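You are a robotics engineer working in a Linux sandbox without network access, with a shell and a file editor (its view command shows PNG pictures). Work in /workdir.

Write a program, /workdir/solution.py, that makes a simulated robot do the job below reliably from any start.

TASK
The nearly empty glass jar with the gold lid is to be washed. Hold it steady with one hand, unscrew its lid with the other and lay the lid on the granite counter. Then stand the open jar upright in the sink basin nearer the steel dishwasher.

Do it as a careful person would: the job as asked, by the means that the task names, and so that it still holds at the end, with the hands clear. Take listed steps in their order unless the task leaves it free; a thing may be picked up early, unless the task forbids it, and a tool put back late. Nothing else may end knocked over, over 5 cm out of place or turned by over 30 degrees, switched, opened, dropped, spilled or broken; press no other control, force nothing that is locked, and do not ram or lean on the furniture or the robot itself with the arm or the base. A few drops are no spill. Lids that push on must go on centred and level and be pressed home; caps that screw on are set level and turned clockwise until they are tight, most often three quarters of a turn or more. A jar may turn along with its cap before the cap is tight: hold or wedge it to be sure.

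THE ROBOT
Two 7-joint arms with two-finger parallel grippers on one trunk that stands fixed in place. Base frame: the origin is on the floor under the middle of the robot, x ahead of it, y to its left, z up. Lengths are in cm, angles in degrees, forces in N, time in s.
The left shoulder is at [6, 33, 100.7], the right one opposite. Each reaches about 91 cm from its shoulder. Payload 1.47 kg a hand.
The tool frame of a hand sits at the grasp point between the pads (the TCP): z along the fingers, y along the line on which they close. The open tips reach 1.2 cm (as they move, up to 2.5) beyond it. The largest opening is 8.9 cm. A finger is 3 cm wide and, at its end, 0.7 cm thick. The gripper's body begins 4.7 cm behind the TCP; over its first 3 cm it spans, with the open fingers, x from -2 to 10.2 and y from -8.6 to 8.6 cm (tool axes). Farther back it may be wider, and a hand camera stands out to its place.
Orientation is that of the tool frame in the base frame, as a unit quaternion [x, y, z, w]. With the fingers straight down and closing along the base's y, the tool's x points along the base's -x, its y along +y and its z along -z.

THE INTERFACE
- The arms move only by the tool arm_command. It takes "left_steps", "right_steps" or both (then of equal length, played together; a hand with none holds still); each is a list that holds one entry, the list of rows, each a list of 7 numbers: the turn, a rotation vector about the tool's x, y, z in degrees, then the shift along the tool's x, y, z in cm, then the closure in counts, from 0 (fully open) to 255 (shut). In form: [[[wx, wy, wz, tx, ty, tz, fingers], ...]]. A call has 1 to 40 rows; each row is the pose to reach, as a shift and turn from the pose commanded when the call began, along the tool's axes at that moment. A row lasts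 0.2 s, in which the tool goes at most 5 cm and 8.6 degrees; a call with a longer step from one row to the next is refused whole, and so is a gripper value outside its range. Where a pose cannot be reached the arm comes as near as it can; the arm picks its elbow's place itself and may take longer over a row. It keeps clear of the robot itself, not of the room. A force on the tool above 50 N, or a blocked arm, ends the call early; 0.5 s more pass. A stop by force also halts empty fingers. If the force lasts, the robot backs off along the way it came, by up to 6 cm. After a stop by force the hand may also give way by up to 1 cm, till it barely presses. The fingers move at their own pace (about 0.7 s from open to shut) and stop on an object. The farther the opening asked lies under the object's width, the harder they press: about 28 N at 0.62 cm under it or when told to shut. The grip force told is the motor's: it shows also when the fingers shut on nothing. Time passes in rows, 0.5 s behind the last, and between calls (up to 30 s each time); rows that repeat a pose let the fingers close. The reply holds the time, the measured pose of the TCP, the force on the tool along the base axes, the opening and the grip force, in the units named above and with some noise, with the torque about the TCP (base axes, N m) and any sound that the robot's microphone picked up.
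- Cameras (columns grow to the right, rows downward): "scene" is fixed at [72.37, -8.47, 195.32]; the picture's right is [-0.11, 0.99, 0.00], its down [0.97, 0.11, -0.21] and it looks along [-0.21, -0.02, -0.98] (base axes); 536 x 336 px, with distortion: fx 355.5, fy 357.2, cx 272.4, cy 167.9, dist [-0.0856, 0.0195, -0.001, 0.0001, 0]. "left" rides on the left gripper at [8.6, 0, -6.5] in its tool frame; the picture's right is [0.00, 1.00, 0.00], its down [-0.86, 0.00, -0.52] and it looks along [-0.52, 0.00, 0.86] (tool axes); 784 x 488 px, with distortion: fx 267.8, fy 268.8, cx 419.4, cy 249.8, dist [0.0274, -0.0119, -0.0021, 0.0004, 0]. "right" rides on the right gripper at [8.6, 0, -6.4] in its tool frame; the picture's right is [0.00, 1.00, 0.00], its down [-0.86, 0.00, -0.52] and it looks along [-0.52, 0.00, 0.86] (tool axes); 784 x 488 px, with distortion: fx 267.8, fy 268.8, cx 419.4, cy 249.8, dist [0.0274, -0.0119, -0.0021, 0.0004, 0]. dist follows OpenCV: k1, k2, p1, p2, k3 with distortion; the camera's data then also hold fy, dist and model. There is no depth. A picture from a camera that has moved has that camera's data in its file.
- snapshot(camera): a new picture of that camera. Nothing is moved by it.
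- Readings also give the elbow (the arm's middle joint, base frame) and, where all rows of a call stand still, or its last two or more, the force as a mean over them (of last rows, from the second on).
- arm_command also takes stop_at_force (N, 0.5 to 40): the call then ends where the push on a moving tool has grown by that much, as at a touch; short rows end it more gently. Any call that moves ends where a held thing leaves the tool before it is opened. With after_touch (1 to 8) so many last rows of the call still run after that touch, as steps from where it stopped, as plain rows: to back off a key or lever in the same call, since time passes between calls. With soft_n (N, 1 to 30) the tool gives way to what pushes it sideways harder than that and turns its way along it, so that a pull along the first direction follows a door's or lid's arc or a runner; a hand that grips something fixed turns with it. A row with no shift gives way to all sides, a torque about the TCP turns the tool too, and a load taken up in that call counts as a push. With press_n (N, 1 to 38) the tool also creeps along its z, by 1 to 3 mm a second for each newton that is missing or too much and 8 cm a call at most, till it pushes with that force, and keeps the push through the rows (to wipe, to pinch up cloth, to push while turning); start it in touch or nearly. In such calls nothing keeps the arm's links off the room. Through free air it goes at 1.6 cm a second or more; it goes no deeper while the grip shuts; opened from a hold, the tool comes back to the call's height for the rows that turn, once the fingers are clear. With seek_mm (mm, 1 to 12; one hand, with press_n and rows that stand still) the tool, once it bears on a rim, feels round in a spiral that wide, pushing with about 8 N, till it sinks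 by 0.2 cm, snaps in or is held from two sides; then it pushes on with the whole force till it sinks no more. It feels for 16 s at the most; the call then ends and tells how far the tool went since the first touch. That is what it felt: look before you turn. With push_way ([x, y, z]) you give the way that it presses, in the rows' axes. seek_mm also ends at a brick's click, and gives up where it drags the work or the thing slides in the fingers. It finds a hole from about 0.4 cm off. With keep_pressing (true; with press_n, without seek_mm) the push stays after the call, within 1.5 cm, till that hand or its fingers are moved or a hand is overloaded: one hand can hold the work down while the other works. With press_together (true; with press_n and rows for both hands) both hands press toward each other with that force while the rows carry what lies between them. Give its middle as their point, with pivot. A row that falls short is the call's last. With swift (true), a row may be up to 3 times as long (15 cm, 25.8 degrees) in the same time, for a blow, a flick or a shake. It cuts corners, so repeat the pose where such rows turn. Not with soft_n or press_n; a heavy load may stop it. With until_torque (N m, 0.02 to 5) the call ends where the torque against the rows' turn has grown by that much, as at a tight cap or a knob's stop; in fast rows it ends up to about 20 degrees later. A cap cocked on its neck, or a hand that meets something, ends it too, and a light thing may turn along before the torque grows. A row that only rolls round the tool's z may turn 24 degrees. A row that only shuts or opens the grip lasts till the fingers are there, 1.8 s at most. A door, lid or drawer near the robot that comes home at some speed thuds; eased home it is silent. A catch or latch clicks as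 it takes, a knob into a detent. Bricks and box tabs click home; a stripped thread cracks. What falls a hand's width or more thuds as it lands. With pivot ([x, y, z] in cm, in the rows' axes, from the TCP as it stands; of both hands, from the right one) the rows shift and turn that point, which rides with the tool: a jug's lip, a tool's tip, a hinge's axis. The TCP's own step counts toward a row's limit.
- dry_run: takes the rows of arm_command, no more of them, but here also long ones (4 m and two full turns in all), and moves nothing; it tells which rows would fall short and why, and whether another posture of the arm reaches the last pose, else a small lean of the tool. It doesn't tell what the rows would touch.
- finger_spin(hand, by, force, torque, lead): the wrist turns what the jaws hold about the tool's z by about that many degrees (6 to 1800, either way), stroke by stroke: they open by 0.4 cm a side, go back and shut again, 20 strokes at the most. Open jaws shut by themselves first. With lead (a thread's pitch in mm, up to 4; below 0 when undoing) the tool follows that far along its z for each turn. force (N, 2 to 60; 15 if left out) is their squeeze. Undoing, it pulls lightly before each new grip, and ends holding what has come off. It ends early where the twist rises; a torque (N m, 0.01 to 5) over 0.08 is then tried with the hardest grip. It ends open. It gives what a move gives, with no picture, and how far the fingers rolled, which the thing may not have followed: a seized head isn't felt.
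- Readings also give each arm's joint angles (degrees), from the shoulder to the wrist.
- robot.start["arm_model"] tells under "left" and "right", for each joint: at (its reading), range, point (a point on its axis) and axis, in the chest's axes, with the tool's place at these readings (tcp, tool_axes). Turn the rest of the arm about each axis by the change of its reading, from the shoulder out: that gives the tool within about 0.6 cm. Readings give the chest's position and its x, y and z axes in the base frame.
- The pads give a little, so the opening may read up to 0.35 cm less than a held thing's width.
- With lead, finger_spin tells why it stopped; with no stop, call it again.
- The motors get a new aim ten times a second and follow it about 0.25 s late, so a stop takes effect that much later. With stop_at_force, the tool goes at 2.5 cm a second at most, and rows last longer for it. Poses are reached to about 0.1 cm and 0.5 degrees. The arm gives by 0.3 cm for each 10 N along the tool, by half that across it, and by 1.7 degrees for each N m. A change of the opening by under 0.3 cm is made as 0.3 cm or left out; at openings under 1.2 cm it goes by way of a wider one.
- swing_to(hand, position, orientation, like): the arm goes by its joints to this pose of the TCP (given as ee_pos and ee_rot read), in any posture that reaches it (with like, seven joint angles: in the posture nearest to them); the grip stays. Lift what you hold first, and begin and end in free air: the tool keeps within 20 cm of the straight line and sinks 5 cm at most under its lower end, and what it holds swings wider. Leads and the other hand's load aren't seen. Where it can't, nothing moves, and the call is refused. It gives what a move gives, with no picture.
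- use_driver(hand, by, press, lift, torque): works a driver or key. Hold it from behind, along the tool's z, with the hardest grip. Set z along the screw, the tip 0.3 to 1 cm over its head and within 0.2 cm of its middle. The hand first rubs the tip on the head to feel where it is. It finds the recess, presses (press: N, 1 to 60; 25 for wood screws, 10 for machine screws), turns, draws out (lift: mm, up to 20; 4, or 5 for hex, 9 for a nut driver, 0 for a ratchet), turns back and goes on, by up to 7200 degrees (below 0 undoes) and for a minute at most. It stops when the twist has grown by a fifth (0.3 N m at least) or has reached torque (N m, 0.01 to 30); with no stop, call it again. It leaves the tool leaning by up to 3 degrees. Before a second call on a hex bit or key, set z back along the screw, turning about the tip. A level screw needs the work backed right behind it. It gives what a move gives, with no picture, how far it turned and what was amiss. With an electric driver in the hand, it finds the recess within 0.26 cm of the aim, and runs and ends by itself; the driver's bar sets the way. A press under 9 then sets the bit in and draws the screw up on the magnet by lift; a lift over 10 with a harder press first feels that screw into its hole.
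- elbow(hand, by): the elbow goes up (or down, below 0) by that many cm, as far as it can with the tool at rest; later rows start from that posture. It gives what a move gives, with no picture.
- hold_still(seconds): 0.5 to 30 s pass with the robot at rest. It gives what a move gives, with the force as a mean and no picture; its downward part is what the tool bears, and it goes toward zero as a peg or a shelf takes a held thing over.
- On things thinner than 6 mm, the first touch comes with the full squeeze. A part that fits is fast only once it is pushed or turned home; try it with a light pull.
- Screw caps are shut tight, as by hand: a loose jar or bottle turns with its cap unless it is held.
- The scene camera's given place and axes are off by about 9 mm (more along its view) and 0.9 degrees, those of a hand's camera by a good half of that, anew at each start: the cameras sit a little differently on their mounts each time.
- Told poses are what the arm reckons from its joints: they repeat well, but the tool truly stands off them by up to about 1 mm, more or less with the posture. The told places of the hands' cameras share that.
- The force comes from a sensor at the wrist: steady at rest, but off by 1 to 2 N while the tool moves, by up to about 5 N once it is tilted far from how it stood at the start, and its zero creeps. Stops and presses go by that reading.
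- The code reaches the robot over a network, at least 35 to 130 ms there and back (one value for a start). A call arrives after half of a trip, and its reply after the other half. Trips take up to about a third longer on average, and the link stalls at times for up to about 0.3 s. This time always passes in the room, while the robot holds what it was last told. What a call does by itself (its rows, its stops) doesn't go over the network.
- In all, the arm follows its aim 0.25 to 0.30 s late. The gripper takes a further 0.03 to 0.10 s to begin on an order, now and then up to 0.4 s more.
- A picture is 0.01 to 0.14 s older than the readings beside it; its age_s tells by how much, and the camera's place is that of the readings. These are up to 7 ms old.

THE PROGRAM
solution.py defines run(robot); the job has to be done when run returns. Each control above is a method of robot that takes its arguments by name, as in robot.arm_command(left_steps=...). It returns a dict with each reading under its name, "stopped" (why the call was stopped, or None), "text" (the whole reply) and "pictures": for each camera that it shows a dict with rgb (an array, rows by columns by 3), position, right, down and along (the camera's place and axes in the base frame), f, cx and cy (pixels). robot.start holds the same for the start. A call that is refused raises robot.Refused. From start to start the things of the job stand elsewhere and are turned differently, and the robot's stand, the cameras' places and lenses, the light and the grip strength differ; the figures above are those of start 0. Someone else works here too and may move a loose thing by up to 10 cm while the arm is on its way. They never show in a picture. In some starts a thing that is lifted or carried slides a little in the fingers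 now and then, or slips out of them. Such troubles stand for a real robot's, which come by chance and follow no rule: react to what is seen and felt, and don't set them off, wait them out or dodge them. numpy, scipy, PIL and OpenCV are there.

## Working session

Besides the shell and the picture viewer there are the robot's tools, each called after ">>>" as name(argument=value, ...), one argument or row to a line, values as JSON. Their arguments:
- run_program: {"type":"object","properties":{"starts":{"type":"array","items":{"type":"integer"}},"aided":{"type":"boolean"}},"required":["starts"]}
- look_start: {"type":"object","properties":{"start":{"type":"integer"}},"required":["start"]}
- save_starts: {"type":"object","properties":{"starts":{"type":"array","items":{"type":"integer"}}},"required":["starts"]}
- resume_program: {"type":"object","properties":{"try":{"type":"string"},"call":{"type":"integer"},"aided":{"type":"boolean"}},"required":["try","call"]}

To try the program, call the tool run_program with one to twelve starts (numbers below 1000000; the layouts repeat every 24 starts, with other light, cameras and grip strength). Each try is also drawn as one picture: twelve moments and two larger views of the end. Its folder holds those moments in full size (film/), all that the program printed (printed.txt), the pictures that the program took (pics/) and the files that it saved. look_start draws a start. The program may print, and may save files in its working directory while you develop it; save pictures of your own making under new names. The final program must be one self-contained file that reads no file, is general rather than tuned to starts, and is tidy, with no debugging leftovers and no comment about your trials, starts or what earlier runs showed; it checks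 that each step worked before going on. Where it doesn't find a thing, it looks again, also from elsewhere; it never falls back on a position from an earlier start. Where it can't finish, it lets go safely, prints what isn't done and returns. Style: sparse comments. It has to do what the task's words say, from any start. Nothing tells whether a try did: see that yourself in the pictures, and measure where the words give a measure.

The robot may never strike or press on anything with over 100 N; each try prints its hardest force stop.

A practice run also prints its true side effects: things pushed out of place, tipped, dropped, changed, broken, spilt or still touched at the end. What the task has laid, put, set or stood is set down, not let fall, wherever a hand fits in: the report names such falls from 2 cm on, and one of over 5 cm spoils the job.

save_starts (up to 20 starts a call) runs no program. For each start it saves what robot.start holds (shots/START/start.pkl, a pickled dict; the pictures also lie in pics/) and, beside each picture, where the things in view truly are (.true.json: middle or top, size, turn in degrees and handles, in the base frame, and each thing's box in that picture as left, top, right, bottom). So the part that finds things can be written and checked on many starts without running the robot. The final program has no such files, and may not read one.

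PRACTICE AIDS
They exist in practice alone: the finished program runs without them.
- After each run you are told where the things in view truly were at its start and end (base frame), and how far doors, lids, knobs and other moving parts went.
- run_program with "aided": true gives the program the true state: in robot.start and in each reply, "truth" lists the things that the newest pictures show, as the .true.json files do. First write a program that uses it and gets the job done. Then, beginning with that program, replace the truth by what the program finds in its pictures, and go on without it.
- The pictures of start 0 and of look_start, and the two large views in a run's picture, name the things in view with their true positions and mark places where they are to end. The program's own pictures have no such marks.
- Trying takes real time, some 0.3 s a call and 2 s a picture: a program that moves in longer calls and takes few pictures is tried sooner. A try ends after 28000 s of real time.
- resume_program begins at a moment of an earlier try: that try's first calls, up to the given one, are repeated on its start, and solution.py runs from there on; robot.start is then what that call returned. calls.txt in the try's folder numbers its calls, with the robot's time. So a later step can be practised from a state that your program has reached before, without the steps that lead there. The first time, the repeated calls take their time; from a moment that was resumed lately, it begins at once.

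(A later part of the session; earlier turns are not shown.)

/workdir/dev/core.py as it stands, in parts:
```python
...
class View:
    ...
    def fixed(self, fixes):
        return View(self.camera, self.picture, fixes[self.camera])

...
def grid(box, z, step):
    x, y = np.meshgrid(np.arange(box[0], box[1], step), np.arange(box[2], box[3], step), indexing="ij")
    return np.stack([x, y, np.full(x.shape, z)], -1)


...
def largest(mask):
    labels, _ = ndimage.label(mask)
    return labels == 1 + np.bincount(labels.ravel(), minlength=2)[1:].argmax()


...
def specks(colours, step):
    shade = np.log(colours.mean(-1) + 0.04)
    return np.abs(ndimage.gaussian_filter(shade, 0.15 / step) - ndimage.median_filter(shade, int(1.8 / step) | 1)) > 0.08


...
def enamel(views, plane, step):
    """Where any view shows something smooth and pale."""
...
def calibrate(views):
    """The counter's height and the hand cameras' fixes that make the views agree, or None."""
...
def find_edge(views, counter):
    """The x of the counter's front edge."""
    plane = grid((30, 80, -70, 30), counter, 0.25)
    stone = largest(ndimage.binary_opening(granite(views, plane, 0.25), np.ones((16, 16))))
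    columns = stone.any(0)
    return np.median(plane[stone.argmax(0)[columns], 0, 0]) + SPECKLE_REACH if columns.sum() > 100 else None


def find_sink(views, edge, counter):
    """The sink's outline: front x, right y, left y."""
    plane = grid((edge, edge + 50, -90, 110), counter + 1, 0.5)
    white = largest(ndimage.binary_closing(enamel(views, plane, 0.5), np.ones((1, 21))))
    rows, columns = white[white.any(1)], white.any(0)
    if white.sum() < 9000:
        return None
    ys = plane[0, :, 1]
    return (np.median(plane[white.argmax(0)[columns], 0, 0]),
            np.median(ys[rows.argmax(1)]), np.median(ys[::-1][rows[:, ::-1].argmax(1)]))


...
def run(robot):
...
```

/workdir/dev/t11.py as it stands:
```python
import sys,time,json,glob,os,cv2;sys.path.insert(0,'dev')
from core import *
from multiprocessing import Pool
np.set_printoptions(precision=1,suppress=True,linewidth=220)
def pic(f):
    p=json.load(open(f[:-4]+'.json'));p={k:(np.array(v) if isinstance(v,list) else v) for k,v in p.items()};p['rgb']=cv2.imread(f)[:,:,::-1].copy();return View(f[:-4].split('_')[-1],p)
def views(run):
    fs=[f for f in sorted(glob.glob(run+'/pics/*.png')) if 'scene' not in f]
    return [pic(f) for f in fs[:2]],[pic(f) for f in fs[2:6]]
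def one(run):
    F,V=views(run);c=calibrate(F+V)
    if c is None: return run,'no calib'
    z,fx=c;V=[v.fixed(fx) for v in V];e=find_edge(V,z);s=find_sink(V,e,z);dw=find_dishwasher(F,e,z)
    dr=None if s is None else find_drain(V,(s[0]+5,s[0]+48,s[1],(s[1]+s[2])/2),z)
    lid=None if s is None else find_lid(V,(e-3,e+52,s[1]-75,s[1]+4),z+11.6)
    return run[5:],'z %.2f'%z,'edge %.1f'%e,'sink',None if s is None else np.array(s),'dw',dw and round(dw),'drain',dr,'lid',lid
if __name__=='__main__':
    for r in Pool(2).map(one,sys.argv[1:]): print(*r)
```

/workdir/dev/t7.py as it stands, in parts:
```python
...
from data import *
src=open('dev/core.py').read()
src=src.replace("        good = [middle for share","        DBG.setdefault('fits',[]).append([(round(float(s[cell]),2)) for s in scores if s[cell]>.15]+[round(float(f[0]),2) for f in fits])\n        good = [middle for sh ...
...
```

View /workdir/dev/m.png

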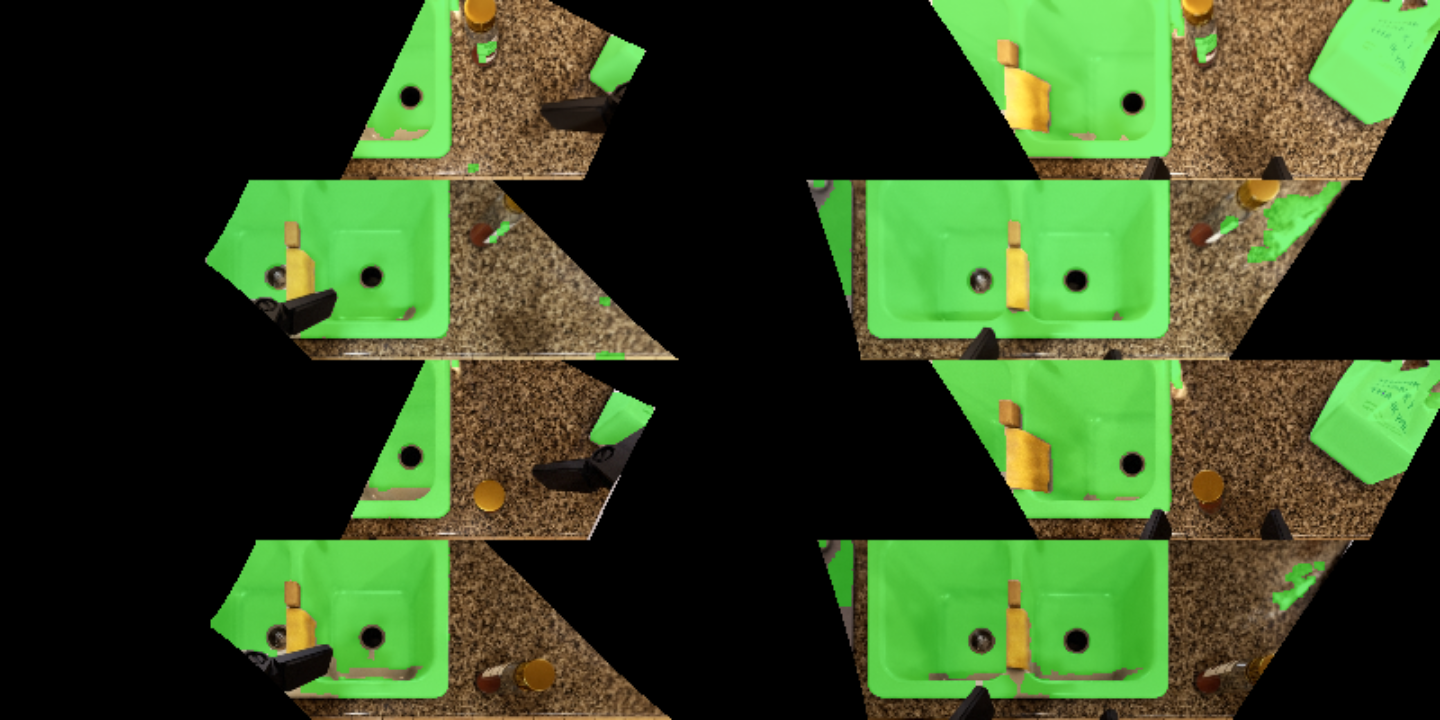

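```bash
cd /workdir && cat > dev/t13.py <<'E'
import sys;sys.path.insert(0,'dev')
from t11 import *
def sink2(views, edge, counter, veto):
    plane = grid((edge, edge + 50, -90, 110), counter + 1, 0.5)
    m=enamel(views, plane, 0.5)
    if veto: m=ndimage.binary_opening(m,np.ones((9,9)))
    white = largest(m)
    rows, columns = white[white.any(1)], white.any(0)
    ys = plane[0, :, 1]
    return np.array([np.median(plane[white.argmax(0)[columns], 0, 0]), np.median(ys[rows.argmax(1)]), np.median(ys[::-1][rows[:, ::-1].argmax(1)]), white.sum()])
def two(run):
    F,V=views(run);z,fx=calibrate(F+V);V=[v.fixed(fx) for v in V];e=find_edge(V,z)
    a,b=sink2(V,e,z,0),sink2(V,e,z,1)
    ys=round((a[1]+23-2.5)/5)*5+2.5
    return run[5:],a-[0,ys,ys,0],b-[0,ys,ys,0]
if __name__=='__main__':
    R=Pool(2).map(two,sorted(sum([glob.glob('runs/0%d_*'%i) for i in range(17,24)],[])))
    for k in (1,2):
        A=np.array([r[k] for r in R]);print(len(A));print(np.percentile(A,[0,5,50,95,100],axis=0))
E
python3 dev/t13.py
```

```text
47
[[   56.2   -23.     58.  11382. ]
 [   56.2   -23.     59.  13404.2]
 [   56.5   -23.     61.  13954. ]
 [   57.    -22.5    61.5 14284.1]
 [   57.    -22.5    61.5 14403. ]]
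47
[[   56.2   -23.     40.5 10124. ]
 [   56.2   -23.     58.6 13208.4]
 [   56.5   -23.     61.  13810. ]
 [   57.    -22.5    61.5 14194.6]
 [   64.5   -22.5    61.5 14341. ]]
```

```bash
cd /workdir && python3 - <<'E'
s=open('dev/core.py').read()
def rep(a,b):
    global s
    assert s.count(a)==1,(s.count(a),a)
    s=s.replace(a,b)
rep("largest(ndimage.binary_closing(enamel(views, plane, 0.5), np.ones((1, 21))))","largest(enamel(views, plane, 0.5))")
rep("""    return np.abs(ndimage.gaussian_filter(shade, 0.15 / step) - ndimage.median_filter(shade, int(1.8 / step) | 1)) > 0.08
""","""    ground = ndimage.median_filter(shade, int(1.8 / step) | 1)
    return np.abs(ndimage.gaussian_filter(shade, 0.15 / step) - ground) > 0.08
""")
open('dev/core.py','w').write(s)
E
cp dev/core.py solution.py; python3 -c "import solution"; python3 dev/t11.py runs/023_start100{1,8} 
cat > dev/pat.sh <<'E'
#!/bin/bash
for d in "$@"; do printf "%s " ${d##*start}; awk '{printf "%s", substr($4,1,2) " "}' $d/calls.txt | sed 's/ar /./g; s/sn /S/g; s/sw /w/g' | python3 -c "import sys,re;print(re.sub(r'\.{3,}',lambda m:str(len(m[0])),sys.stdin.read()))"; done
E
```

```text
023_start1001 z 91.46 edge 50.5 sink [ 56.5 -15.5  68.5] dw -55 drain [82.   7.5 74. ] lid [ 85.4 -24.5 103.1]
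023_start1008 z 91.41 edge 50.5 sink [ 56.5 -15.5  68.5] dw -59 drain [82.   7.5 73.9] lid [ 60.9 -26.5 103. ]
```

>>> run_program(
  starts=[1012,1013,1014,1015,1016,1017,1018,1019,1020,1021,1022,1023],
)

```text
start 1012: the program ran to its end; ended at 198 s after 117 calls; force stops 0; side effects: none; picture: runs/024_start1012/film.png
truly, at the start (base frame, cm): apple butter jar middle [67.5, -25.0, 97.1], turned 40.0 degrees; disposer sink top [81.7, 12.5, 74.5], turned 0.0 degrees; lid middle [67.5, -25.0, 102.4], turned 40.0 degrees
truly, at the end (base frame, cm): apple butter jar middle [75.7, 4.5, 80.1], turned 73.0 degrees; disposer sink top [81.7, 12.5, 74.5], turned 0.0 degrees; lid middle [64.1, -33.8, 92.2], turned -1.0 degrees; yellow rag middle [72.4, 32.4, 91.5], its own corners [[64.3, 29.6, 88.4], [79.8, 29.4, 88.1], [80.4, 35.3, 89.6], [64.8, 35.6, 89.4]], 47% lying open; loofah scrubber middle [84.0, 32.6, 93.8]
truly, parts that move: disposer plate turns from 0 (shut) to 360 (open) degrees: 0 at the start, 0 to 0 on the way, 0 at the end; faucet spout turns from -45 (shut) to 45 (open) degrees: 33 at the start, 33 to 33 on the way, 33 at the end
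Done: the lid lies on the counter and the open jar stands in the basin.

start 1013: the program ran to its end; ended at 165 s after 94 calls; force stops 0; side effects: none; picture: runs/024_start1013/film.png
truly, at the start (base frame, cm): apple butter jar middle [65.4, -27.8, 97.1], turned -168.0 degrees; disposer sink top [81.7, 17.5, 74.5], turned 0.0 degrees; lid middle [65.4, -27.8, 102.4], turned -168.0 degrees
truly, at the end (base frame, cm): apple butter jar middle [75.5, 9.5, 80.1], turned -126.0 degrees; disposer sink top [81.7, 17.5, 74.5], turned 0.0 degrees; lid middle [63.8, -29.2, 92.2], turned 165.0 degrees; yellow rag middle [72.4, 37.4, 91.5], its own corners [[64.3, 34.6, 88.4], [79.8, 34.4, 88.1], [80.4, 40.3, 89.6], [64.8, 40.6, 89.4]], 47% lying open; loofah scrubber middle [84.0, 37.6, 93.8]; squeezed lemon half middle [104.7, -1.8, 94.3], turned -50.0 degrees; hand soap pump middle [108.7, 6.1, 110.7], slid to -0.0 (shut 0.0, open 1.3); hand soap bottle middle [109.0, 5.5, 100.4], turned -62.0 degrees; faucet spout middle [102.4, 36.5, 100.8], turned to 33.0 degrees (shut -45.0, open 45.0); paper towel roll middle [110.3, -14.2, 106.7], turned 0.0 degrees
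truly, parts that move: hand soap pump slides from 0 (shut) to 13 (open) mm: -0 at the start, -0 to -0 on the way, -0 at the end; disposer plate turns from 0 (shut) to 360 (open) degrees: 0 at the start, 0 to 0 on the way, 0 at the end; faucet spout turns from -45 (shut) to 45 (open) degrees: 33 at the start, 33 to 33 on the way, 33 at the end
Done: the lid lies on the counter and the open jar stands in the basin.

start 1014: the program ran to its end; ended at 166 s after 94 calls; force stops 0; side effects: none; picture: runs/024_start1014/film.png
truly, at the start (base frame, cm): apple butter jar middle [74.6, -31.9, 97.1], turned -66.0 degrees; disposer sink top [81.7, 12.5, 74.5], turned 0.0 degrees
truly, at the end (base frame, cm): apple butter jar middle [75.6, 4.6, 80.1], turned -32.0 degrees; disposer sink top [81.7, 12.5, 74.5], turned 0.0 degrees; lid middle [64.6, -33.8, 92.2], turned -93.0 degrees; yellow rag middle [72.4, 32.4, 91.5], its own corners [[64.3, 29.6, 88.4], [79.8, 29.4, 88.1], [80.4, 35.3, 89.6], [64.8, 35.6, 89.4]], 47% lying open; loofah scrubber middle [84.0, 32.6, 93.8]; squeezed lemon half middle [104.7, -6.8, 94.3], turned -50.0 degrees; faucet spout middle [102.4, 31.5, 100.8], turned to 33.0 degrees (shut -45.0, open 45.0); paper towel roll middle [110.3, -19.2, 106.7], turned 0.0 degrees
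truly, parts that move: disposer plate turns from 0 (shut) to 360 (open) degrees: 0 at the start, 0 to 0 on the way, 0 at the end; faucet spout turns from -45 (shut) to 45 (open) degrees: 33 at the start, 33 to 33 on the way, 33 at the end
Done: the lid lies on the counter and the open jar stands in the basin.

start 1015: the program ran to its end; ended at 169 s after 93 calls; force stops 0; side effects: none; picture: runs/024_start1015/film.png
truly, at the start (base frame, cm): apple butter jar middle [60.7, -21.9, 97.1], turned 42.0 degrees; disposer sink top [81.7, 17.5, 74.5], turned 0.0 degrees; dishwasher cycle button middle [51.4, -65.5, 82.9], slid to -0.0 (shut 0.0, open 0.2); dishwasher start button middle [51.4, -71.0, 82.9], slid to -0.0 (shut 0.0, open 0.2)
truly, at the end (base frame, cm): apple butter jar middle [75.6, 9.4, 80.1], turned 67.0 degrees; disposer sink top [81.7, 17.5, 74.5], turned 0.0 degrees; lid middle [63.2, -29.1, 92.2], turned 1.0 degrees; yellow rag middle [72.4, 37.4, 91.5], its own corners [[64.3, 34.6, 88.4], [79.8, 34.4, 88.1], [80.4, 40.3, 89.6], [64.8, 40.6, 89.4]], 47% lying open; loofah scrubber middle [84.0, 37.6, 93.8]; squeezed lemon half middle [104.7, -1.8, 94.3], turned -50.0 degrees; hand soap pump middle [108.7, 6.1, 110.7], slid to -0.0 (shut 0.0, open 1.3); hand soap bottle middle [109.0, 5.5, 100.4], turned -62.0 degrees; faucet spout middle [102.4, 36.5, 100.8], turned to 33.0 degrees (shut -45.0, open 45.0); faucet lever middle [103.3, 37.5, 106.3], turned to -0.0 degrees (shut 0.0, open 28.0)
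truly, parts that move: dishwasher cycle button slides from 0 (shut) to 2 (open) mm: -0 at the start, -0 to -0 on the way, -0 at the end; dishwasher start button slides from 0 (shut) to 2 (open) mm: -0 at the start, -0 to -0 on the way, -0 at the end; hand soap pump slides from 0 (shut) to 13 (open) mm: -0 at the start, -0 to -0 on the way, -0 at the end; disposer plate turns from 0 (shut) to 360 (open) degrees: 0 at the start, 0 to 0 on the way, 0 at the end; faucet spout turns from -45 (shut) to 45 (open) degrees: 33 at the start, 33 to 33 on the way, 33 at the end; faucet lever turns from 0 (shut) to 28 (open) degrees: -0 at the start, -0 to -0 on the way, -0 at the end
Done: the lid lies on the counter and the open jar stands in the basin.

start 1016: the program ran to its end; ended at 168 s after 97 calls; force stops 0; side effects: none; picture: runs/024_start1016/film.png
truly, at the start (base frame, cm): apple butter jar middle [69.9, -38.4, 97.1], turned -121.0 degrees; disposer sink top [81.7, 17.5, 74.5], turned 0.0 degrees
truly, at the end (base frame, cm): apple butter jar middle [76.1, 9.6, 80.1], turned -66.0 degrees; disposer sink top [81.7, 17.5, 74.5], turned 0.0 degrees; lid middle [63.2, -28.8, 92.2], turned -129.0 degrees; yellow rag middle [72.4, 37.4, 91.5], its own corners [[64.3, 34.6, 88.4], [79.8, 34.4, 88.1], [80.4, 40.3, 89.6], [64.8, 40.6, 89.4]], 47% lying open; loofah scrubber middle [84.0, 37.6, 93.8]; squeezed lemon half middle [104.7, -1.8, 94.3], turned -50.0 degrees; hand soap pump middle [108.7, 6.1, 110.7], slid to -0.0 (shut 0.0, open 1.3); hand soap bottle middle [109.0, 5.5, 100.4], turned -62.0 degrees; paper towel roll middle [110.3, -14.2, 106.7], turned 0.0 degrees; disposer plate middle [81.7, 17.5, 61.5], turned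 to 0.0 degrees (shut 0.0, open 360.0)
truly, parts that move: hand soap pump slides from 0 (shut) to 13 (open) mm: -0 at the start, -0 to -0 on the way, -0 at the end; disposer plate turns from 0 (shut) to 360 (open) degrees: 0 at the start, 0 to 0 on the way, 0 at the end
Done: the lid lies on the counter and the open jar stands in the basin.

start 1017: the program ran to its end; ended at 163 s after 93 calls; force stops 0; side effects: none; picture: runs/024_start1017/film.png
truly, at the start (base frame, cm): apple butter jar middle [70.6, -20.9, 97.1], turned -27.0 degrees; disposer sink top [81.7, 12.5, 74.5], turned 0.0 degrees; lid middle [70.6, -20.9, 102.4], turned -27.0 degrees
truly, at the end (base frame, cm): apple butter jar middle [75.6, 4.5, 80.1], turned -7.0 degrees; disposer sink top [81.7, 12.5, 74.5], turned 0.0 degrees; lid middle [64.1, -33.8, 92.2], turned -61.0 degrees; yellow rag middle [72.4, 32.4, 91.5], its own corners [[64.3, 29.6, 88.4], [79.8, 29.4, 88.1], [80.4, 35.3, 89.6], [64.8, 35.6, 89.4]], 47% lying open; loofah scrubber middle [84.0, 32.6, 93.8]; faucet spout middle [102.4, 31.5, 100.8], turned to 33.0 degrees (shut -45.0, open 45.0); faucet lever middle [103.3, 32.5, 106.3], turned to -0.0 degrees (shut 0.0, open 28.0)
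truly, parts that move: disposer plate turns from 0 (shut) to 360 (open) degrees: 0 at the start, 0 to 0 on the way, 0 at the end; faucet spout turns from -45 (shut) to 45 (open) degrees: 33 at the start, 33 to 33 on the way, 33 at the end; faucet lever turns from 0 (shut) to 28 (open) degrees: -0 at the start, -0 to -0 on the way, -0 at the end
Done: the lid lies on the counter and the open jar stands in the basin.

start 1018: the program ran to its end; ended at 185 s after 108 calls; force stops 0; side effects: none; picture: runs/024_start1018/film.png
truly, at the start (base frame, cm): apple butter jar middle [72.3, -24.7, 97.1], turned 22.0 degrees; disposer sink top [81.7, 17.5, 74.5], turned 0.0 degrees; lid middle [72.3, -24.7, 102.4], turned 22.0 degrees
truly, at the end (base frame, cm): apple butter jar middle [75.8, 9.4, 80.1], turned 55.0 degrees; disposer sink top [81.7, 17.5, 74.5], turned 0.0 degrees; lid middle [63.5, -28.6, 92.2], turned -10.0 degrees; yellow rag middle [72.4, 37.4, 91.5], its own corners [[64.3, 34.6, 88.4], [79.8, 34.4, 88.1], [80.4, 40.3, 89.6], [64.8, 40.6, 89.4]], 47% lying open; loofah scrubber middle [84.0, 37.6, 93.8]; squeezed lemon half middle [104.7, -1.8, 94.3], turned -50.0 degrees; faucet spout middle [102.4, 36.5, 100.8], turned to 33.0 degrees (shut -45.0, open 45.0); paper towel roll middle [110.3, -14.2, 106.7], turned 0.0 degrees
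truly, parts that move: disposer plate turns from 0 (shut) to 360 (open) degrees: 0 at the start, 0 to 0 on the way, 0 at the end; faucet spout turns from -45 (shut) to 45 (open) degrees: 33 at the start, 33 to 33 on the way, 33 at the end
Done: the lid lies on the counter and the open jar stands in the basin.

start 1019: the program ran to its end; ended at 172 s after 96 calls; force stops 0; side effects: none; picture: runs/024_start1019/film.png
truly, at the start (base frame, cm): apple butter jar middle [82.5, -14.0, 97.1], turned -159.0 degrees; disposer sink top [81.7, 17.5, 74.5], turned 0.0 degrees
truly, at the end (base frame, cm): apple butter jar middle [75.8, 9.5, 80.1], turned -124.0 degrees; disposer sink top [81.7, 17.5, 74.5], turned 0.0 degrees; lid middle [63.3, -29.1, 92.2], turned 172.0 degrees; yellow rag middle [72.4, 37.4, 91.5], its own corners [[64.3, 34.6, 88.4], [79.8, 34.4, 88.1], [80.4, 40.3, 89.6], [64.8, 40.6, 89.4]], 47% lying open; loofah scrubber middle [84.0, 37.6, 93.8]; squeezed lemon half middle [104.7, -1.8, 94.3], turned -50.0 degrees; paper towel roll middle [110.3, -14.2, 106.7], turned 0.0 degrees
truly, parts that move: hand soap pump slides from 0 (shut) to 13 (open) mm: -0 at the start, -0 to -0 on the way, -0 at the end; disposer plate turns from 0 (shut) to 360 (open) degrees: 0 at the start, 0 to 0 on the way, 0 at the end
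Done: the lid lies on the counter and the open jar stands in the basin.

start 1020: the program ran to its end; ended at 185 s after 98 calls; force stops 0; side effects: none; picture: runs/024_start1020/film.png
truly, at the start (base frame, cm): apple butter jar middle [72.4, -42.8, 97.1], turned -134.0 degrees; disposer sink top [81.7, 12.5, 74.5], turned 0.0 degrees
truly, at the end (base frame, cm): apple butter jar middle [76.0, 4.6, 80.1], turned -89.0 degrees; disposer sink top [81.7, 12.5, 74.5], turned 0.0 degrees; lid middle [63.7, -33.5, 92.2], turned -153.0 degrees; yellow rag middle [72.4, 32.4, 91.5], its own corners [[64.3, 29.6, 88.4], [79.8, 29.4, 88.1], [80.4, 35.3, 89.6], [64.8, 35.6, 89.4]], 47% lying open; loofah scrubber middle [84.0, 32.6, 93.8]; faucet spout middle [102.4, 31.5, 100.8], turned to 33.0 degrees (shut -45.0, open 45.0)
truly, parts that move: disposer plate turns from 0 (shut) to 360 (open) degrees: 0 at the start, 0 to 0 on the way, 0 at the end; faucet spout turns from -45 (shut) to 45 (open) degrees: 33 at the start, 33 to 33 on the way, 33 at the end
Done: the lid lies on the counter and the open jar stands in the basin.

start 1021: the program ran to its end; ended at 203 s after 112 calls; force stops 0; side effects: none; picture: runs/024_start1021/film.png
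truly, at the start (base frame, cm): apple butter jar middle [62.3, -36.9, 97.1], turned -80.0 degrees; disposer sink top [81.7, 7.5, 74.5], turned 0.0 degrees; dishwasher cycle button middle [51.4, -75.5, 82.9], slid to -0.0 (shut 0.0, open 0.2)
truly, at the end (base frame, cm): apple butter jar middle [75.9, -0.6, 80.1], turned -40.0 degrees; disposer sink top [81.7, 7.5, 74.5], turned 0.0 degrees; lid middle [63.7, -38.9, 92.2], turned -107.0 degrees; yellow rag middle [72.4, 27.4, 91.5], its own corners [[64.3, 24.6, 88.4], [79.8, 24.4, 88.1], [80.4, 30.3, 89.6], [64.8, 30.6, 89.4]], 47% lying open; loofah scrubber middle [84.0, 27.6, 93.8]; squeezed lemon half middle [104.7, -11.8, 94.3], turned -50.0 degrees; faucet spout middle [102.4, 26.5, 100.8], turned to 33.0 degrees (shut -45.0, open 45.0); paper towel roll middle [110.3, -24.2, 106.7], turned 0.0 degrees
truly, parts that move: dishwasher cycle button slides from 0 (shut) to 2 (open) mm: -0 at the start, -0 to -0 on the way, -0 at the end; disposer plate turns from 0 (shut) to 360 (open) degrees: 0 at the start, 0 to 0 on the way, 0 at the end; faucet spout turns from -45 (shut) to 45 (open) degrees: 33 at the start, 33 to 33 on the way, 33 at the end
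Done: the lid lies on the counter and the open jar stands in the basin.

start 1022: the program ran to its end; ended at 175 s after 94 calls; force stops 0; side effects: none; picture: runs/024_start1022/film.png
truly, at the start (base frame, cm): apple butter jar middle [74.3, -25.0, 97.1], turned -44.0 degrees; disposer sink top [81.7, 7.5, 74.5], turned 0.0 degrees
truly, at the end (base frame, cm): apple butter jar middle [75.9, -0.5, 80.1], turned -19.0 degrees; disposer sink top [81.7, 7.5, 74.5], turned 0.0 degrees; lid middle [63.4, -37.9, 92.2], turned -81.0 degrees; yellow rag middle [72.4, 27.4, 91.5], its own corners [[64.3, 24.6, 88.4], [79.8, 24.4, 88.1], [80.4, 30.3, 89.6], [64.8, 30.6, 89.4]], 47% lying open; loofah scrubber middle [84.0, 27.6, 93.8]; faucet spout middle [102.4, 26.5, 100.8], turned to 33.0 degrees (shut -45.0, open 45.0); faucet lever middle [103.3, 27.5, 106.3], turned to -0.0 degrees (shut 0.0, open 28.0)
truly, parts that move: disposer plate turns from 0 (shut) to 360 (open) degrees: 0 at the start, 0 to 0 on the way, 0 at the end; faucet spout turns from -45 (shut) to 45 (open) degrees: 33 at the start, 33 to 33 on the way, 33 at the end; faucet lever turns from 0 (shut) to 28 (open) degrees: -0 at the start, -0 to -0 on the way, -0 at the end
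Done: the lid lies on the counter and the open jar stands in the basin.

start 1023: the program ran to its end; ended at 165 s after 94 calls; force stops 0; side effects: none; picture: runs/024_start1023/film.png
truly, at the start (base frame, cm): apple butter jar middle [68.2, -25.7, 97.1], turned -161.0 degrees; disposer sink top [81.7, 12.5, 74.5], turned 0.0 degrees; lid middle [68.2, -25.7, 102.4], turned -161.0 degrees
truly, at the end (base frame, cm): apple butter jar middle [75.6, 4.5, 80.1], turned -131.0 degrees; disposer sink top [81.7, 12.5, 74.5], turned 0.0 degrees; lid middle [63.5, -33.9, 92.2], turned 166.0 degrees; yellow rag middle [72.4, 32.4, 91.5], its own corners [[64.3, 29.6, 88.4], [79.8, 29.4, 88.1], [80.4, 35.3, 89.6], [64.8, 35.6, 89.4]], 47% lying open; loofah scrubber middle [84.0, 32.6, 93.8]; faucet spout middle [102.4, 31.5, 100.8], turned to 33.0 degrees (shut -45.0, open 45.0); faucet lever middle [103.3, 32.5, 106.3], turned to -0.0 degrees (shut 0.0, open 28.0)
truly, parts that move: disposer plate turns from 0 (shut) to 360 (open) degrees: 0 at the start, 0 to 0 on the way, 0 at the end; faucet spout turns from -45 (shut) to 45 (open) degrees: 33 at the start, 33 to 33 on the way, 33 at the end; faucet lever turns from 0 (shut) to 28 (open) degrees: -0 at the start, -0 to -0 on the way, -0 at the end
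Done: the lid lies on the counter and the open jar stands in the basin.
```

```bash
cd /workdir && cmp solution.py dev/core.py && echo same && wc -l solution.py && ls runs | tail -30 && cat dev/pat.sh && bash dev/pat.sh runs/024_*
```

```text
same
804 solution.py
022_start50
022_start51
022_start52
022_start53
022_start54
022_start55
023_start1000
023_start1001
023_start1002
023_start1003
023_start1004
023_start1005
023_start1006
023_start1007
023_start1008
023_start1009
023_start1010
023_start1011
024_start1012
024_start1013
024_start1014
024_start1015
024_start1016
024_start1017
024_start1018
024_start1019
024_start1020
024_start1021
024_start1022
024_start1023
#!/bin/bash
for d in "$@"; do printf "%s " ${d##*start}; awk '{printf "%s", substr($4,1,2) " "}' $d/calls.txt | sed 's/ar /./g; s/sn /S/g; s/sw /w/g' | python3 -c "import sys,re;print(re.sub(r'\.{3,}',lambda m:str(len(m[0])),sys.stdin.read()))"; done
1012 wSwSwSwSw.S.S8w.S.S12w.wS.S.S..S30w.S4S18S.S.S.w.wSwS
1013 wSwSwSwSw.S.S13w.wS.S.S..S30w.S4S18S
1014 wSwSwSwSw.S.S13w.wS.S.S..S30w.S4S18S
1015 wSwSwSwSw.S.S11w.wS.S.S..S30w.S4S19S
1016 wSwSwSwSw.S.S15w.wS.S.S..S30w.S4S19S
1017 wSwSwSwSw.S.S12w.wS.S.S..S30w.S4S18S
1018 wSwSwSwSw.S.S9w.S.S12w.wS.S.S..S30w.S4S19S
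1019 wSwSwSwSw.S.S14w.wS.S.S..S30w.S4S19S
1020 wSwS.wSwSw.S.S15w.wS.S.S..S30w.S4S19S
1021 wSwSwSwSw.S.S12w.wS.S.S..S30w.S4S7S9S19S
1022 wSwSwSwSw.S.S13w.wS.S.S..S30w.S4S18S
1023 wSwSwSwSw.S.S12w.wS.S.S..S30w.S4S19S
```

```bash
cd /workdir && sed -n 1,420p solution.py
```

```text
"""Unscrews the gold-lidded jar, lays its lid on the counter and stands the jar in the sink.

The right hand brings the jar to a spot that both arms reach, the left holds it while the right
takes the lid off, and the left carries it to the basin. Lengths are in cm, angles in degrees.
"""
import itertools

import cv2
import numpy as np
from scipy import ndimage
from scipy.optimize import least_squares
from scipy.spatial.transform import Rotation

UP = np.array([0.0, 0.0, 1.0])
SHOULDER = np.array([6.0, 33.0, 100.7])
OPEN, AJAR, SHUT = 0, 40, 255

USUAL_COUNTER_HEIGHT = 90.0
JAR_HEIGHT, JAR_WIDTH, JAR_WEIGHT = 11.6, 7.1, 2.0
LID_HEIGHT, LID_RADIUS = 1.5, 3.05
RING_HEIGHT, RING_RADIUS = 10.0, 2.9
HOLD_HEIGHT, GRIP_HEIGHT, CLEAR_HEIGHT, SWING_HEIGHT = 6.5, 7.7, 16.0, 26.0
STEEP_REACH = 79.5
SPECKLE_REACH = 1.2
RIM_WIDTH = 4.0

# Places to look at the counter from: position, heading, pitch.
LOOKOUTS = {"right": [((56, -30, 117), 65, 55), ((52, -28, 116), 0, 35)],
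            "left": [((56, 6, 117), -45, 45), ((52, 18, 119), -10, 40)]}
LOOKOUT_SHIFTS = np.array([[0, 0, 0], [7, -12, 2], [7, 10, 3]], float)
FRONTS_LOOKOUT = np.array([36.0, 10.0, 118.0])
NO_FIXES = {"left": np.zeros(6), "right": np.zeros(6)}


class Trouble(Exception):
    """A step that cannot be finished."""


def frame(heading, pitch):
    """The tool pointing along heading and pitch below level, its camera on top."""
    return Rotation.from_euler("ZYZ", [heading, 90 + pitch, 180], degrees=True)


def bearing(origin, point):
    return np.degrees(np.arctan2(point[1] - origin[1], point[0] - origin[0]))


def distance(a, b):
    return np.linalg.norm((a - b)[..., :2], axis=-1)


def at_height(point, z):
    return np.array([point[0], point[1], z])


# ---------------------------------------------------------------- seeing

class View:
    """A picture with its camera; fix is the mount's error (cm, radians) in the camera's axes."""

    def __init__(self, camera, picture, fix=np.zeros(6)):
        self.camera, self.picture = camera, picture
        told = np.array([picture[axis] for axis in ("right", "down", "along")], float)
        self.origin = np.array(picture["position"]) + fix[:3] @ told
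        self.axes = Rotation.from_rotvec(fix[3:]).as_matrix() @ told

    def fixed(self, fixes):
        return View(self.camera, self.picture, fixes[self.camera])

    def project(self, points):
        local = (points - self.origin) @ self.axes.T
        depth = np.maximum(local[..., 2], 1e-3)
        x, y = local[..., 0] / depth, local[..., 1] / depth
        lens = self.picture
        k1, k2, p1, p2, k3 = lens.get("dist", np.zeros(5))
        r2 = x * x + y * y
        gain = 1 + r2 * (k1 + r2 * (k2 + r2 * k3))
        u = (x * gain + 2 * p1 * x * y + p2 * (r2 + 2 * x * x)) * lens["f"] + lens["cx"]
        v = (y * gain + p1 * (r2 + 2 * y * y) + 2 * p2 * x * y) * lens.get("fy", lens["f"]) + lens["cy"]
        return np.where((r2 < 3.6)[..., None], np.stack([u, v], -1), -1e3).astype(np.float32)

    def sample(self, points):
        """Colours (0 to 1) at a 2-D array of points, and which of these lie in the picture."""
        rgb, pixels = self.picture["rgb"], self.project(points)
        seen = ((pixels >= 0) & (pixels <= [rgb.shape[1] - 1, rgb.shape[0] - 1])).all(-1)
        return cv2.remap(rgb, pixels, None, cv2.INTER_LINEAR).astype(np.float32) / 255, seen

    def land(self, rays, z):
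        """Where rays, given in the camera's axes, meet the height z."""
        rays = rays @ self.axes
        return (self.origin + rays * (z - self.origin[2]) / rays[:, 2:])[:, :2]


def grid(box, z, step):
    x, y = np.meshgrid(np.arange(box[0], box[1], step), np.arange(box[2], box[3], step), indexing="ij")
    return np.stack([x, y, np.full(x.shape, z)], -1)


def around(point, reach):
    return point[0] - reach, point[0] + reach, point[1] - reach, point[1] + reach


def peak(scores):
    return np.unravel_index(scores.argmax(), scores.shape)


def largest(mask):
    labels, _ = ndimage.label(mask)
    return labels == 1 + np.bincount(labels.ravel(), minlength=2)[1:].argmax()


def band_mean(values, inner, outer, step):
    """The mean over a circular band round each cell."""
    n = int(outer / step) + 1
    radius = np.hypot(*np.mgrid[-n:n + 1, -n:n + 1]) * step
    kernel = ((radius >= inner) & (radius <= outer)).astype(np.float32)
    return cv2.filter2D(values.astype(np.float32), -1, kernel / kernel.sum())


def ramp(values, low, high):
    return np.clip((values - low) / (high - low), 0, 1)


def hsv(colours):
    return np.moveaxis(cv2.cvtColor(colours, cv2.COLOR_RGB2HSV), -1, 0)


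def goldness(colours):
    hue, saturation, value = hsv(colours)
    rich = ramp(saturation, 0.55, 0.8) * ramp(hue, 20, 27) * ramp(value, 0.08, 0.16)
    glaring = ramp(saturation, 0.12, 0.3) * ramp(hue, 38, 44) * ramp(colours[..., 1], 0.72, 0.85)
    return np.maximum(rich, glaring) * ramp(hue, 75, 65)


def redness(colours):
    hue, saturation, _ = hsv(colours)
    return ramp(np.minimum(hue, 360 - hue), 24, 17) * ramp(saturation, 0.35, 0.55)


def specks(colours, step):
    shade = np.log(colours.mean(-1) + 0.04)
    ground = ndimage.median_filter(shade, int(1.8 / step) | 1)
    return np.abs(ndimage.gaussian_filter(shade, 0.15 / step) - ground) > 0.08


def granite(views, plane, step):
    """Where any view shows speckled stone."""
    stone = np.zeros(plane.shape[:2], bool)
    for view in views:
        colours, seen = view.sample(plane)
        stone |= seen & (band_mean(specks(colours, step), 0, SPECKLE_REACH, step) > 0.33)
    return stone


def enamel(views, plane, step):
    """Where any view shows something smooth and pale."""
    white = np.zeros(plane.shape[:2], bool)
    for view in views:
        colours, seen = view.sample(plane)
        _, saturation, value = hsv(colours)
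        pale = seen & (saturation < 0.36) & (value > 0.5 * np.percentile(view.picture["rgb"].max(-1), 95) / 255)
        white |= ndimage.binary_opening(pale, np.ones((int(2 / step),) * 2))
    return white


def match_speckle(views, box, z):
    """Pairs of views with the rays under which both see the same specks of granite."""
    step = 0.15
    plane, sift, features = grid(box, z, step), cv2.SIFT_create(2500), []
    for view in views:
        colours, seen = view.sample(plane)
        grey = (colours.mean(-1) * 255).astype(np.uint8)
        keys = sift.detect(grey, ndimage.binary_erosion(seen, iterations=8).astype(np.uint8))
        keys = [cv2.KeyPoint(*key.pt, key.size, 0, octave=key.octave) for key in {k.pt: k for k in keys}.values()]
        if len(keys) >= 20:
            keys, words = sift.compute(grey, keys)
            places = plane[0, 0] + step * np.array([[key.pt[1] - 0.25, key.pt[0] - 0.25, 0] for key in keys])
            features.append((view, places, words))
    pairs = []
    for (one, places, words), (other, others_places, others_words) in itertools.combinations(features, 2):
        good = [best for best, second in cv2.BFMatcher().knnMatch(words, others_words, k=2)
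                if best.distance < 0.75 * second.distance]
        a, b = places[[m.queryIdx for m in good]], others_places[[m.trainIdx for m in good]]
        keep = np.flatnonzero(distance(a, b) < 8)[:250]
        if len(keep) >= 12:
            pairs.append((one, (a[keep] - one.origin) @ one.axes.T, other, (b[keep] - other.origin) @ other.axes.T))
    return pairs


def calibrate(views):
    """The counter's height and the hand cameras' fixes that make the views agree, or None."""
    pairs = match_speckle(views, (52, 100, -62, -6), USUAL_COUNTER_HEIGHT)
    if not pairs:
        return None
    spread = np.array([0.35] * 3 + [0.006] * 3)

    def fixes(x):
        return {"left": x[1:7] * spread, "right": x[7:] * spread}

    def gaps(x):
        return np.concatenate([one.fixed(fixes(x)).land(a, x[0]) - other.fixed(fixes(x)).land(b, x[0])
                               for one, a, other, b in pairs])

    x = np.r_[USUAL_COUNTER_HEIGHT, np.zeros(12)]
    for tolerance in (1.0, 0.3, 0.1):
        x = least_squares(lambda x: np.r_[gaps(x).ravel(), 0.15 * tolerance ** 0.5 * x[1:]],
                          x, loss="cauchy", f_scale=tolerance).x
    return (x[0], fixes(x)) if (np.linalg.norm(gaps(x), axis=1) < 0.25).sum() > 100 else None


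def find_edge(views, counter):
    """The x of the counter's front edge."""
    plane = grid((30, 80, -70, 30), counter, 0.25)
    stone = largest(ndimage.binary_opening(granite(views, plane, 0.25), np.ones((16, 16))))
    columns = stone.any(0)
    return np.median(plane[stone.argmax(0)[columns], 0, 0]) + SPECKLE_REACH if columns.sum() > 100 else None


def find_sink(views, edge, counter):
    """The sink's outline: front x, right y, left y."""
    plane = grid((edge, edge + 50, -90, 110), counter + 1, 0.5)
    white = largest(enamel(views, plane, 0.5))
    rows, columns = white[white.any(1)], white.any(0)
    if white.sum() < 9000:
        return None
    ys = plane[0, :, 1]
    return (np.median(plane[white.argmax(0)[columns], 0, 0]),
            np.median(ys[rows.argmax(1)]), np.median(ys[::-1][rows[:, ::-1].argmax(1)]))


def find_dishwasher(views, edge, counter):
    """The y of the wide grey panel among the wooden fronts."""
    z, y = np.mgrid[-60:-20, -120:120]
    fronts = np.stack([np.full(z.shape, edge + 2.5), y, counter + z], -1)
    for view in views:
        colours, seen = view.sample(fronts)
        _, saturation, value = hsv(colours)
        lit = seen & (value > 0.15)
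        if view.origin[0] < edge - 15 and lit.any():
            steel = largest(lit & (saturation < np.percentile(saturation[lit], 75) - 0.17))
            if steel.sum() > 1000:
                return y[steel].mean()
    return None


def find_drain(views, box, counter):
    """The point where the views agree on a dark disc in a pale floor."""
    best, drain = 0.7 * len(views), None
    for z in counter - np.arange(8, 30, 0.5):
        plane, total = grid(box, z, 0.5), 0
        for view in views:
            colours, seen = view.sample(plane)
            shade = colours.mean(-1)
            total += seen * ramp(band_mean(shade, 0, 4, 0.5) / (band_mean(shade, 4.5, 7, 0.5) + 1e-3), 1, 0)
        if total.max() > best:
            best, drain = total.max(), plane[peak(total)]
    return drain


def fit_lid(view, guess):
    """Fits the far side of the lid's top edge: the share of it that fits, and the middle."""
    middle = guess.copy()
    angles = np.radians(np.arange(0, 360, 5))
    spokes = np.c_[np.cos(angles), np.sin(angles), 0 * angles]
    spokes = spokes[spokes @ (middle - view.origin) / (view.origin[2] - middle[2]) > -0.06]
    for reach in (1.5, 0.9):
        radii = LID_RADIUS + np.arange(-reach, reach, 0.04)
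        colours, seen = view.sample(middle + spokes[:, None] * radii[:, None])
        fall = -ndimage.gaussian_filter1d(goldness(colours), 3, axis=1, order=1)
        clear = seen.all(1) & (fall.max(1) > 0.025)
        if clear.sum() < 12:
            return 0, middle
        rim = (middle + spokes * radii[fall.argmax(1), None])[clear, :2]
        middle[:2] = least_squares(lambda c: distance(rim, c) - LID_RADIUS, middle[:2], loss="cauchy", f_scale=0.1).x
    free = least_squares(lambda c: distance(rim, c[:2]) - c[2], [*middle[:2], LID_RADIUS], loss="cauchy", f_scale=0.1).x
    if abs(free[2] - LID_RADIUS) > 0.4:
        return 0, middle
    return (np.abs(distance(rim, middle[:2]) - LID_RADIUS) < 0.25).sum() / len(spokes), middle


def find_lid(views, box, top):
    """The middle of a level gold disc of the lid's size at the height top, or None."""
    step = 0.25
    plane, scores = grid(box, top, step), []
    for view in views:
        colours, seen = view.sample(plane)
        gold = goldness(colours)
        inside = band_mean(gold, 0, LID_RADIUS - 0.3, step)
        outside = band_mean(gold, LID_RADIUS + 0.4, LID_RADIUS + 1.4, step)
        smooth = ramp(band_mean(specks(colours, step), 0, LID_RADIUS - 0.7, step), 0.25, 0.1)
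        scores.append(seen * smooth * ramp(inside - outside, 0.2, 1))
    total = sum(scores)
    for _ in range(3):
        cell = peak(total)
        fits = [fit_lid(view, plane[cell]) for view, score in zip(views, scores) if score[cell] > 0.15]
        good = [middle for share, middle in fits if share > 0.5]
        if good:
            return np.median(good, axis=0)
        total[distance(plane, plane[cell]) < 4] = 0
    return None


def find_open_jar(views, places):
    """The foot of the upright open jar, known by the gold ring at its neck over its red residue."""
    step, best, foot = 0.1, 0.27, None
    for view, (box, floor) in itertools.product(views, places):
        plane = grid(box, floor, step)
        gold = goldness(view.sample(plane + UP * RING_HEIGHT)[0])
        inside, ring, outside = (band_mean(gold, RING_RADIUS + off - 0.15, RING_RADIUS + off + 0.15, step)
                                 for off in (-0.7, 0, 0.7))
        residue = band_mean(redness(view.sample(plane + UP)[0]), 0, JAR_WIDTH / 2 - 0.25, step)
        scores = (ring - np.maximum(inside, outside)) * ramp(residue, 0.01, 0.065)
        if scores.max() > best:
            best, foot = scores.max(), plane[peak(scores)]
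    return foot


def find_fallen_jar(views, box, counter, capped):
    """The place to grip the jar lying on the counter, and the heading of its mouth, or None."""
    step, arc, best, found = 0.15, np.radians(np.arange(10, 180, 20)), 0.18, None
    plane = grid(box, counter + JAR_WIDTH / 2, step)

    def layer(measure, up):
        return np.mean([measure(view.sample(plane + UP * up)[0]) for view in views], axis=0)

    def at(values, heading, along, across):
        offset = frame(heading, 0).apply([0, across, along - HOLD_HEIGHT])[:2]
        return np.roll(values, -np.round(offset / step).astype(int), (0, 1))

    golds = [(layer(goldness, RING_RADIUS * np.sin(angle)), RING_RADIUS * np.cos(angle)) for angle in arc]
    residue = ramp(band_mean(layer(redness, 0), 0, 1.2, step), 0.02, 0.15)
    neck, gap = (JAR_HEIGHT - LID_HEIGHT / 2, 1.7) if capped else (RING_HEIGHT, 0.6)
    for heading in range(-180, 180, 5):
        below, ring, above = (np.mean([at(gold, heading, neck + off, across) for gold, across in golds], axis=0)
                              for off in (-gap, 0, gap))
        scores = (ring - (below + above) / 2) * at(residue, heading, 0.5, 0)
        if scores.max() > best:
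            best, found = scores.max(), (plane[peak(scores)], heading)
    return found


# ---------------------------------------------------------------- moving

class Arm:
    def __init__(self, robot, side, readings):
        self.robot, self.side, self.readings = robot, side, readings
        self.sign = 1 if side == "right" else -1
        self.shoulder = SHOULDER * [1, -self.sign, 1]
        self.closure = OPEN
        self.least_load = -np.inf
        self.fix = np.zeros(6)
        self.aim = self.measured()

    def measured(self):
        return np.array(self.readings[f"{self.side}_ee_pos"]), Rotation.from_quat(self.readings[f"{self.side}_ee_rot"])

    @property
    def position(self):
        return self.measured()[0]

    @property
    def opening(self):
        return self.readings[f"{self.side}_opening"]

    @property
    def load(self):
        return -self.readings[f"{self.side}_force"][2]

    @property
    def loaded(self):
        return self.closure == SHUT and self.opening > 1

    def holds(self, width):
        return self.loaded and abs(self.opening - width) < 0.35

    def look(self):
        return View(self.side, self.robot.snapshot(camera=self.side)["pictures"][self.side], self.fix)

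    def facing(self, point, back, up, pitch):
        """A pose that points from the shoulder's side at point, back from it and up over it."""
        heading = bearing(self.shoulder, point)
        return point - back * frame(heading, 0).apply(UP) + up * UP, frame(heading, pitch)

    def settle(self, goal, reply):
        """Takes in a reply, keeps track of the commanded pose and tells whether the goal was reached."""
        self.readings.update(reply)
        position, turn = self.measured()
        near = np.linalg.norm(position - goal[0]) < 1 and (turn.inv() * goal[1]).magnitude() < np.radians(3)
        arrived = near and not reply["stopped"]
        self.aim = goal if arrived else (position, turn)
        return arrived

    def play(self, steps, goal, **guards):
        rows = [[*map(float, step), self.closure] for step in steps]
        reply = self.robot.arm_command(**{f"{self.side}_steps": [rows]}, **guards)
        return self.settle(goal, reply)

    def move(self, position, turn=None, step=3.5, **guards):
        """Goes in a straight line and tells whether it got there."""
        origin, start = self.aim
        turn = start if turn is None else turn
        twist, shift = (start.inv() * turn).as_rotvec(degrees=True), start.inv().apply(position - origin)
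        count = min(int(max(np.linalg.norm(twist) / 8.1, np.linalg.norm(shift) / step)) + 1, 39)
        shares = np.minimum(np.arange(1, count + (1 if guards else 2)) / count, 1)
        return self.play(np.outer(shares, np.r_[twist, shift]), (position, turn), **guards)

    def go(self, position, turn=None, step=3.5):
        if not self.move(position, turn, step):
            raise Trouble(f"the {self.side} hand could not get to {np.round(position)}")

    def rise(self, z):
        """Goes up to the height z, drawing in where the reach ends."""
        for back in (0, 5, 5, 5):
            if self.aim[0][2] > z - 0.5 or self.move(at_height(self.facing(self.aim[0], back, 0, 0)[0], z)):
                return
        raise Trouble(f"the {self.side} hand could not rise")

    def travel(self, position, turn):
        """Swings, high over the counter, into an elbow-up posture from which straight moves run freely."""
        if self.aim[0][2] < position[2] - 3:
```

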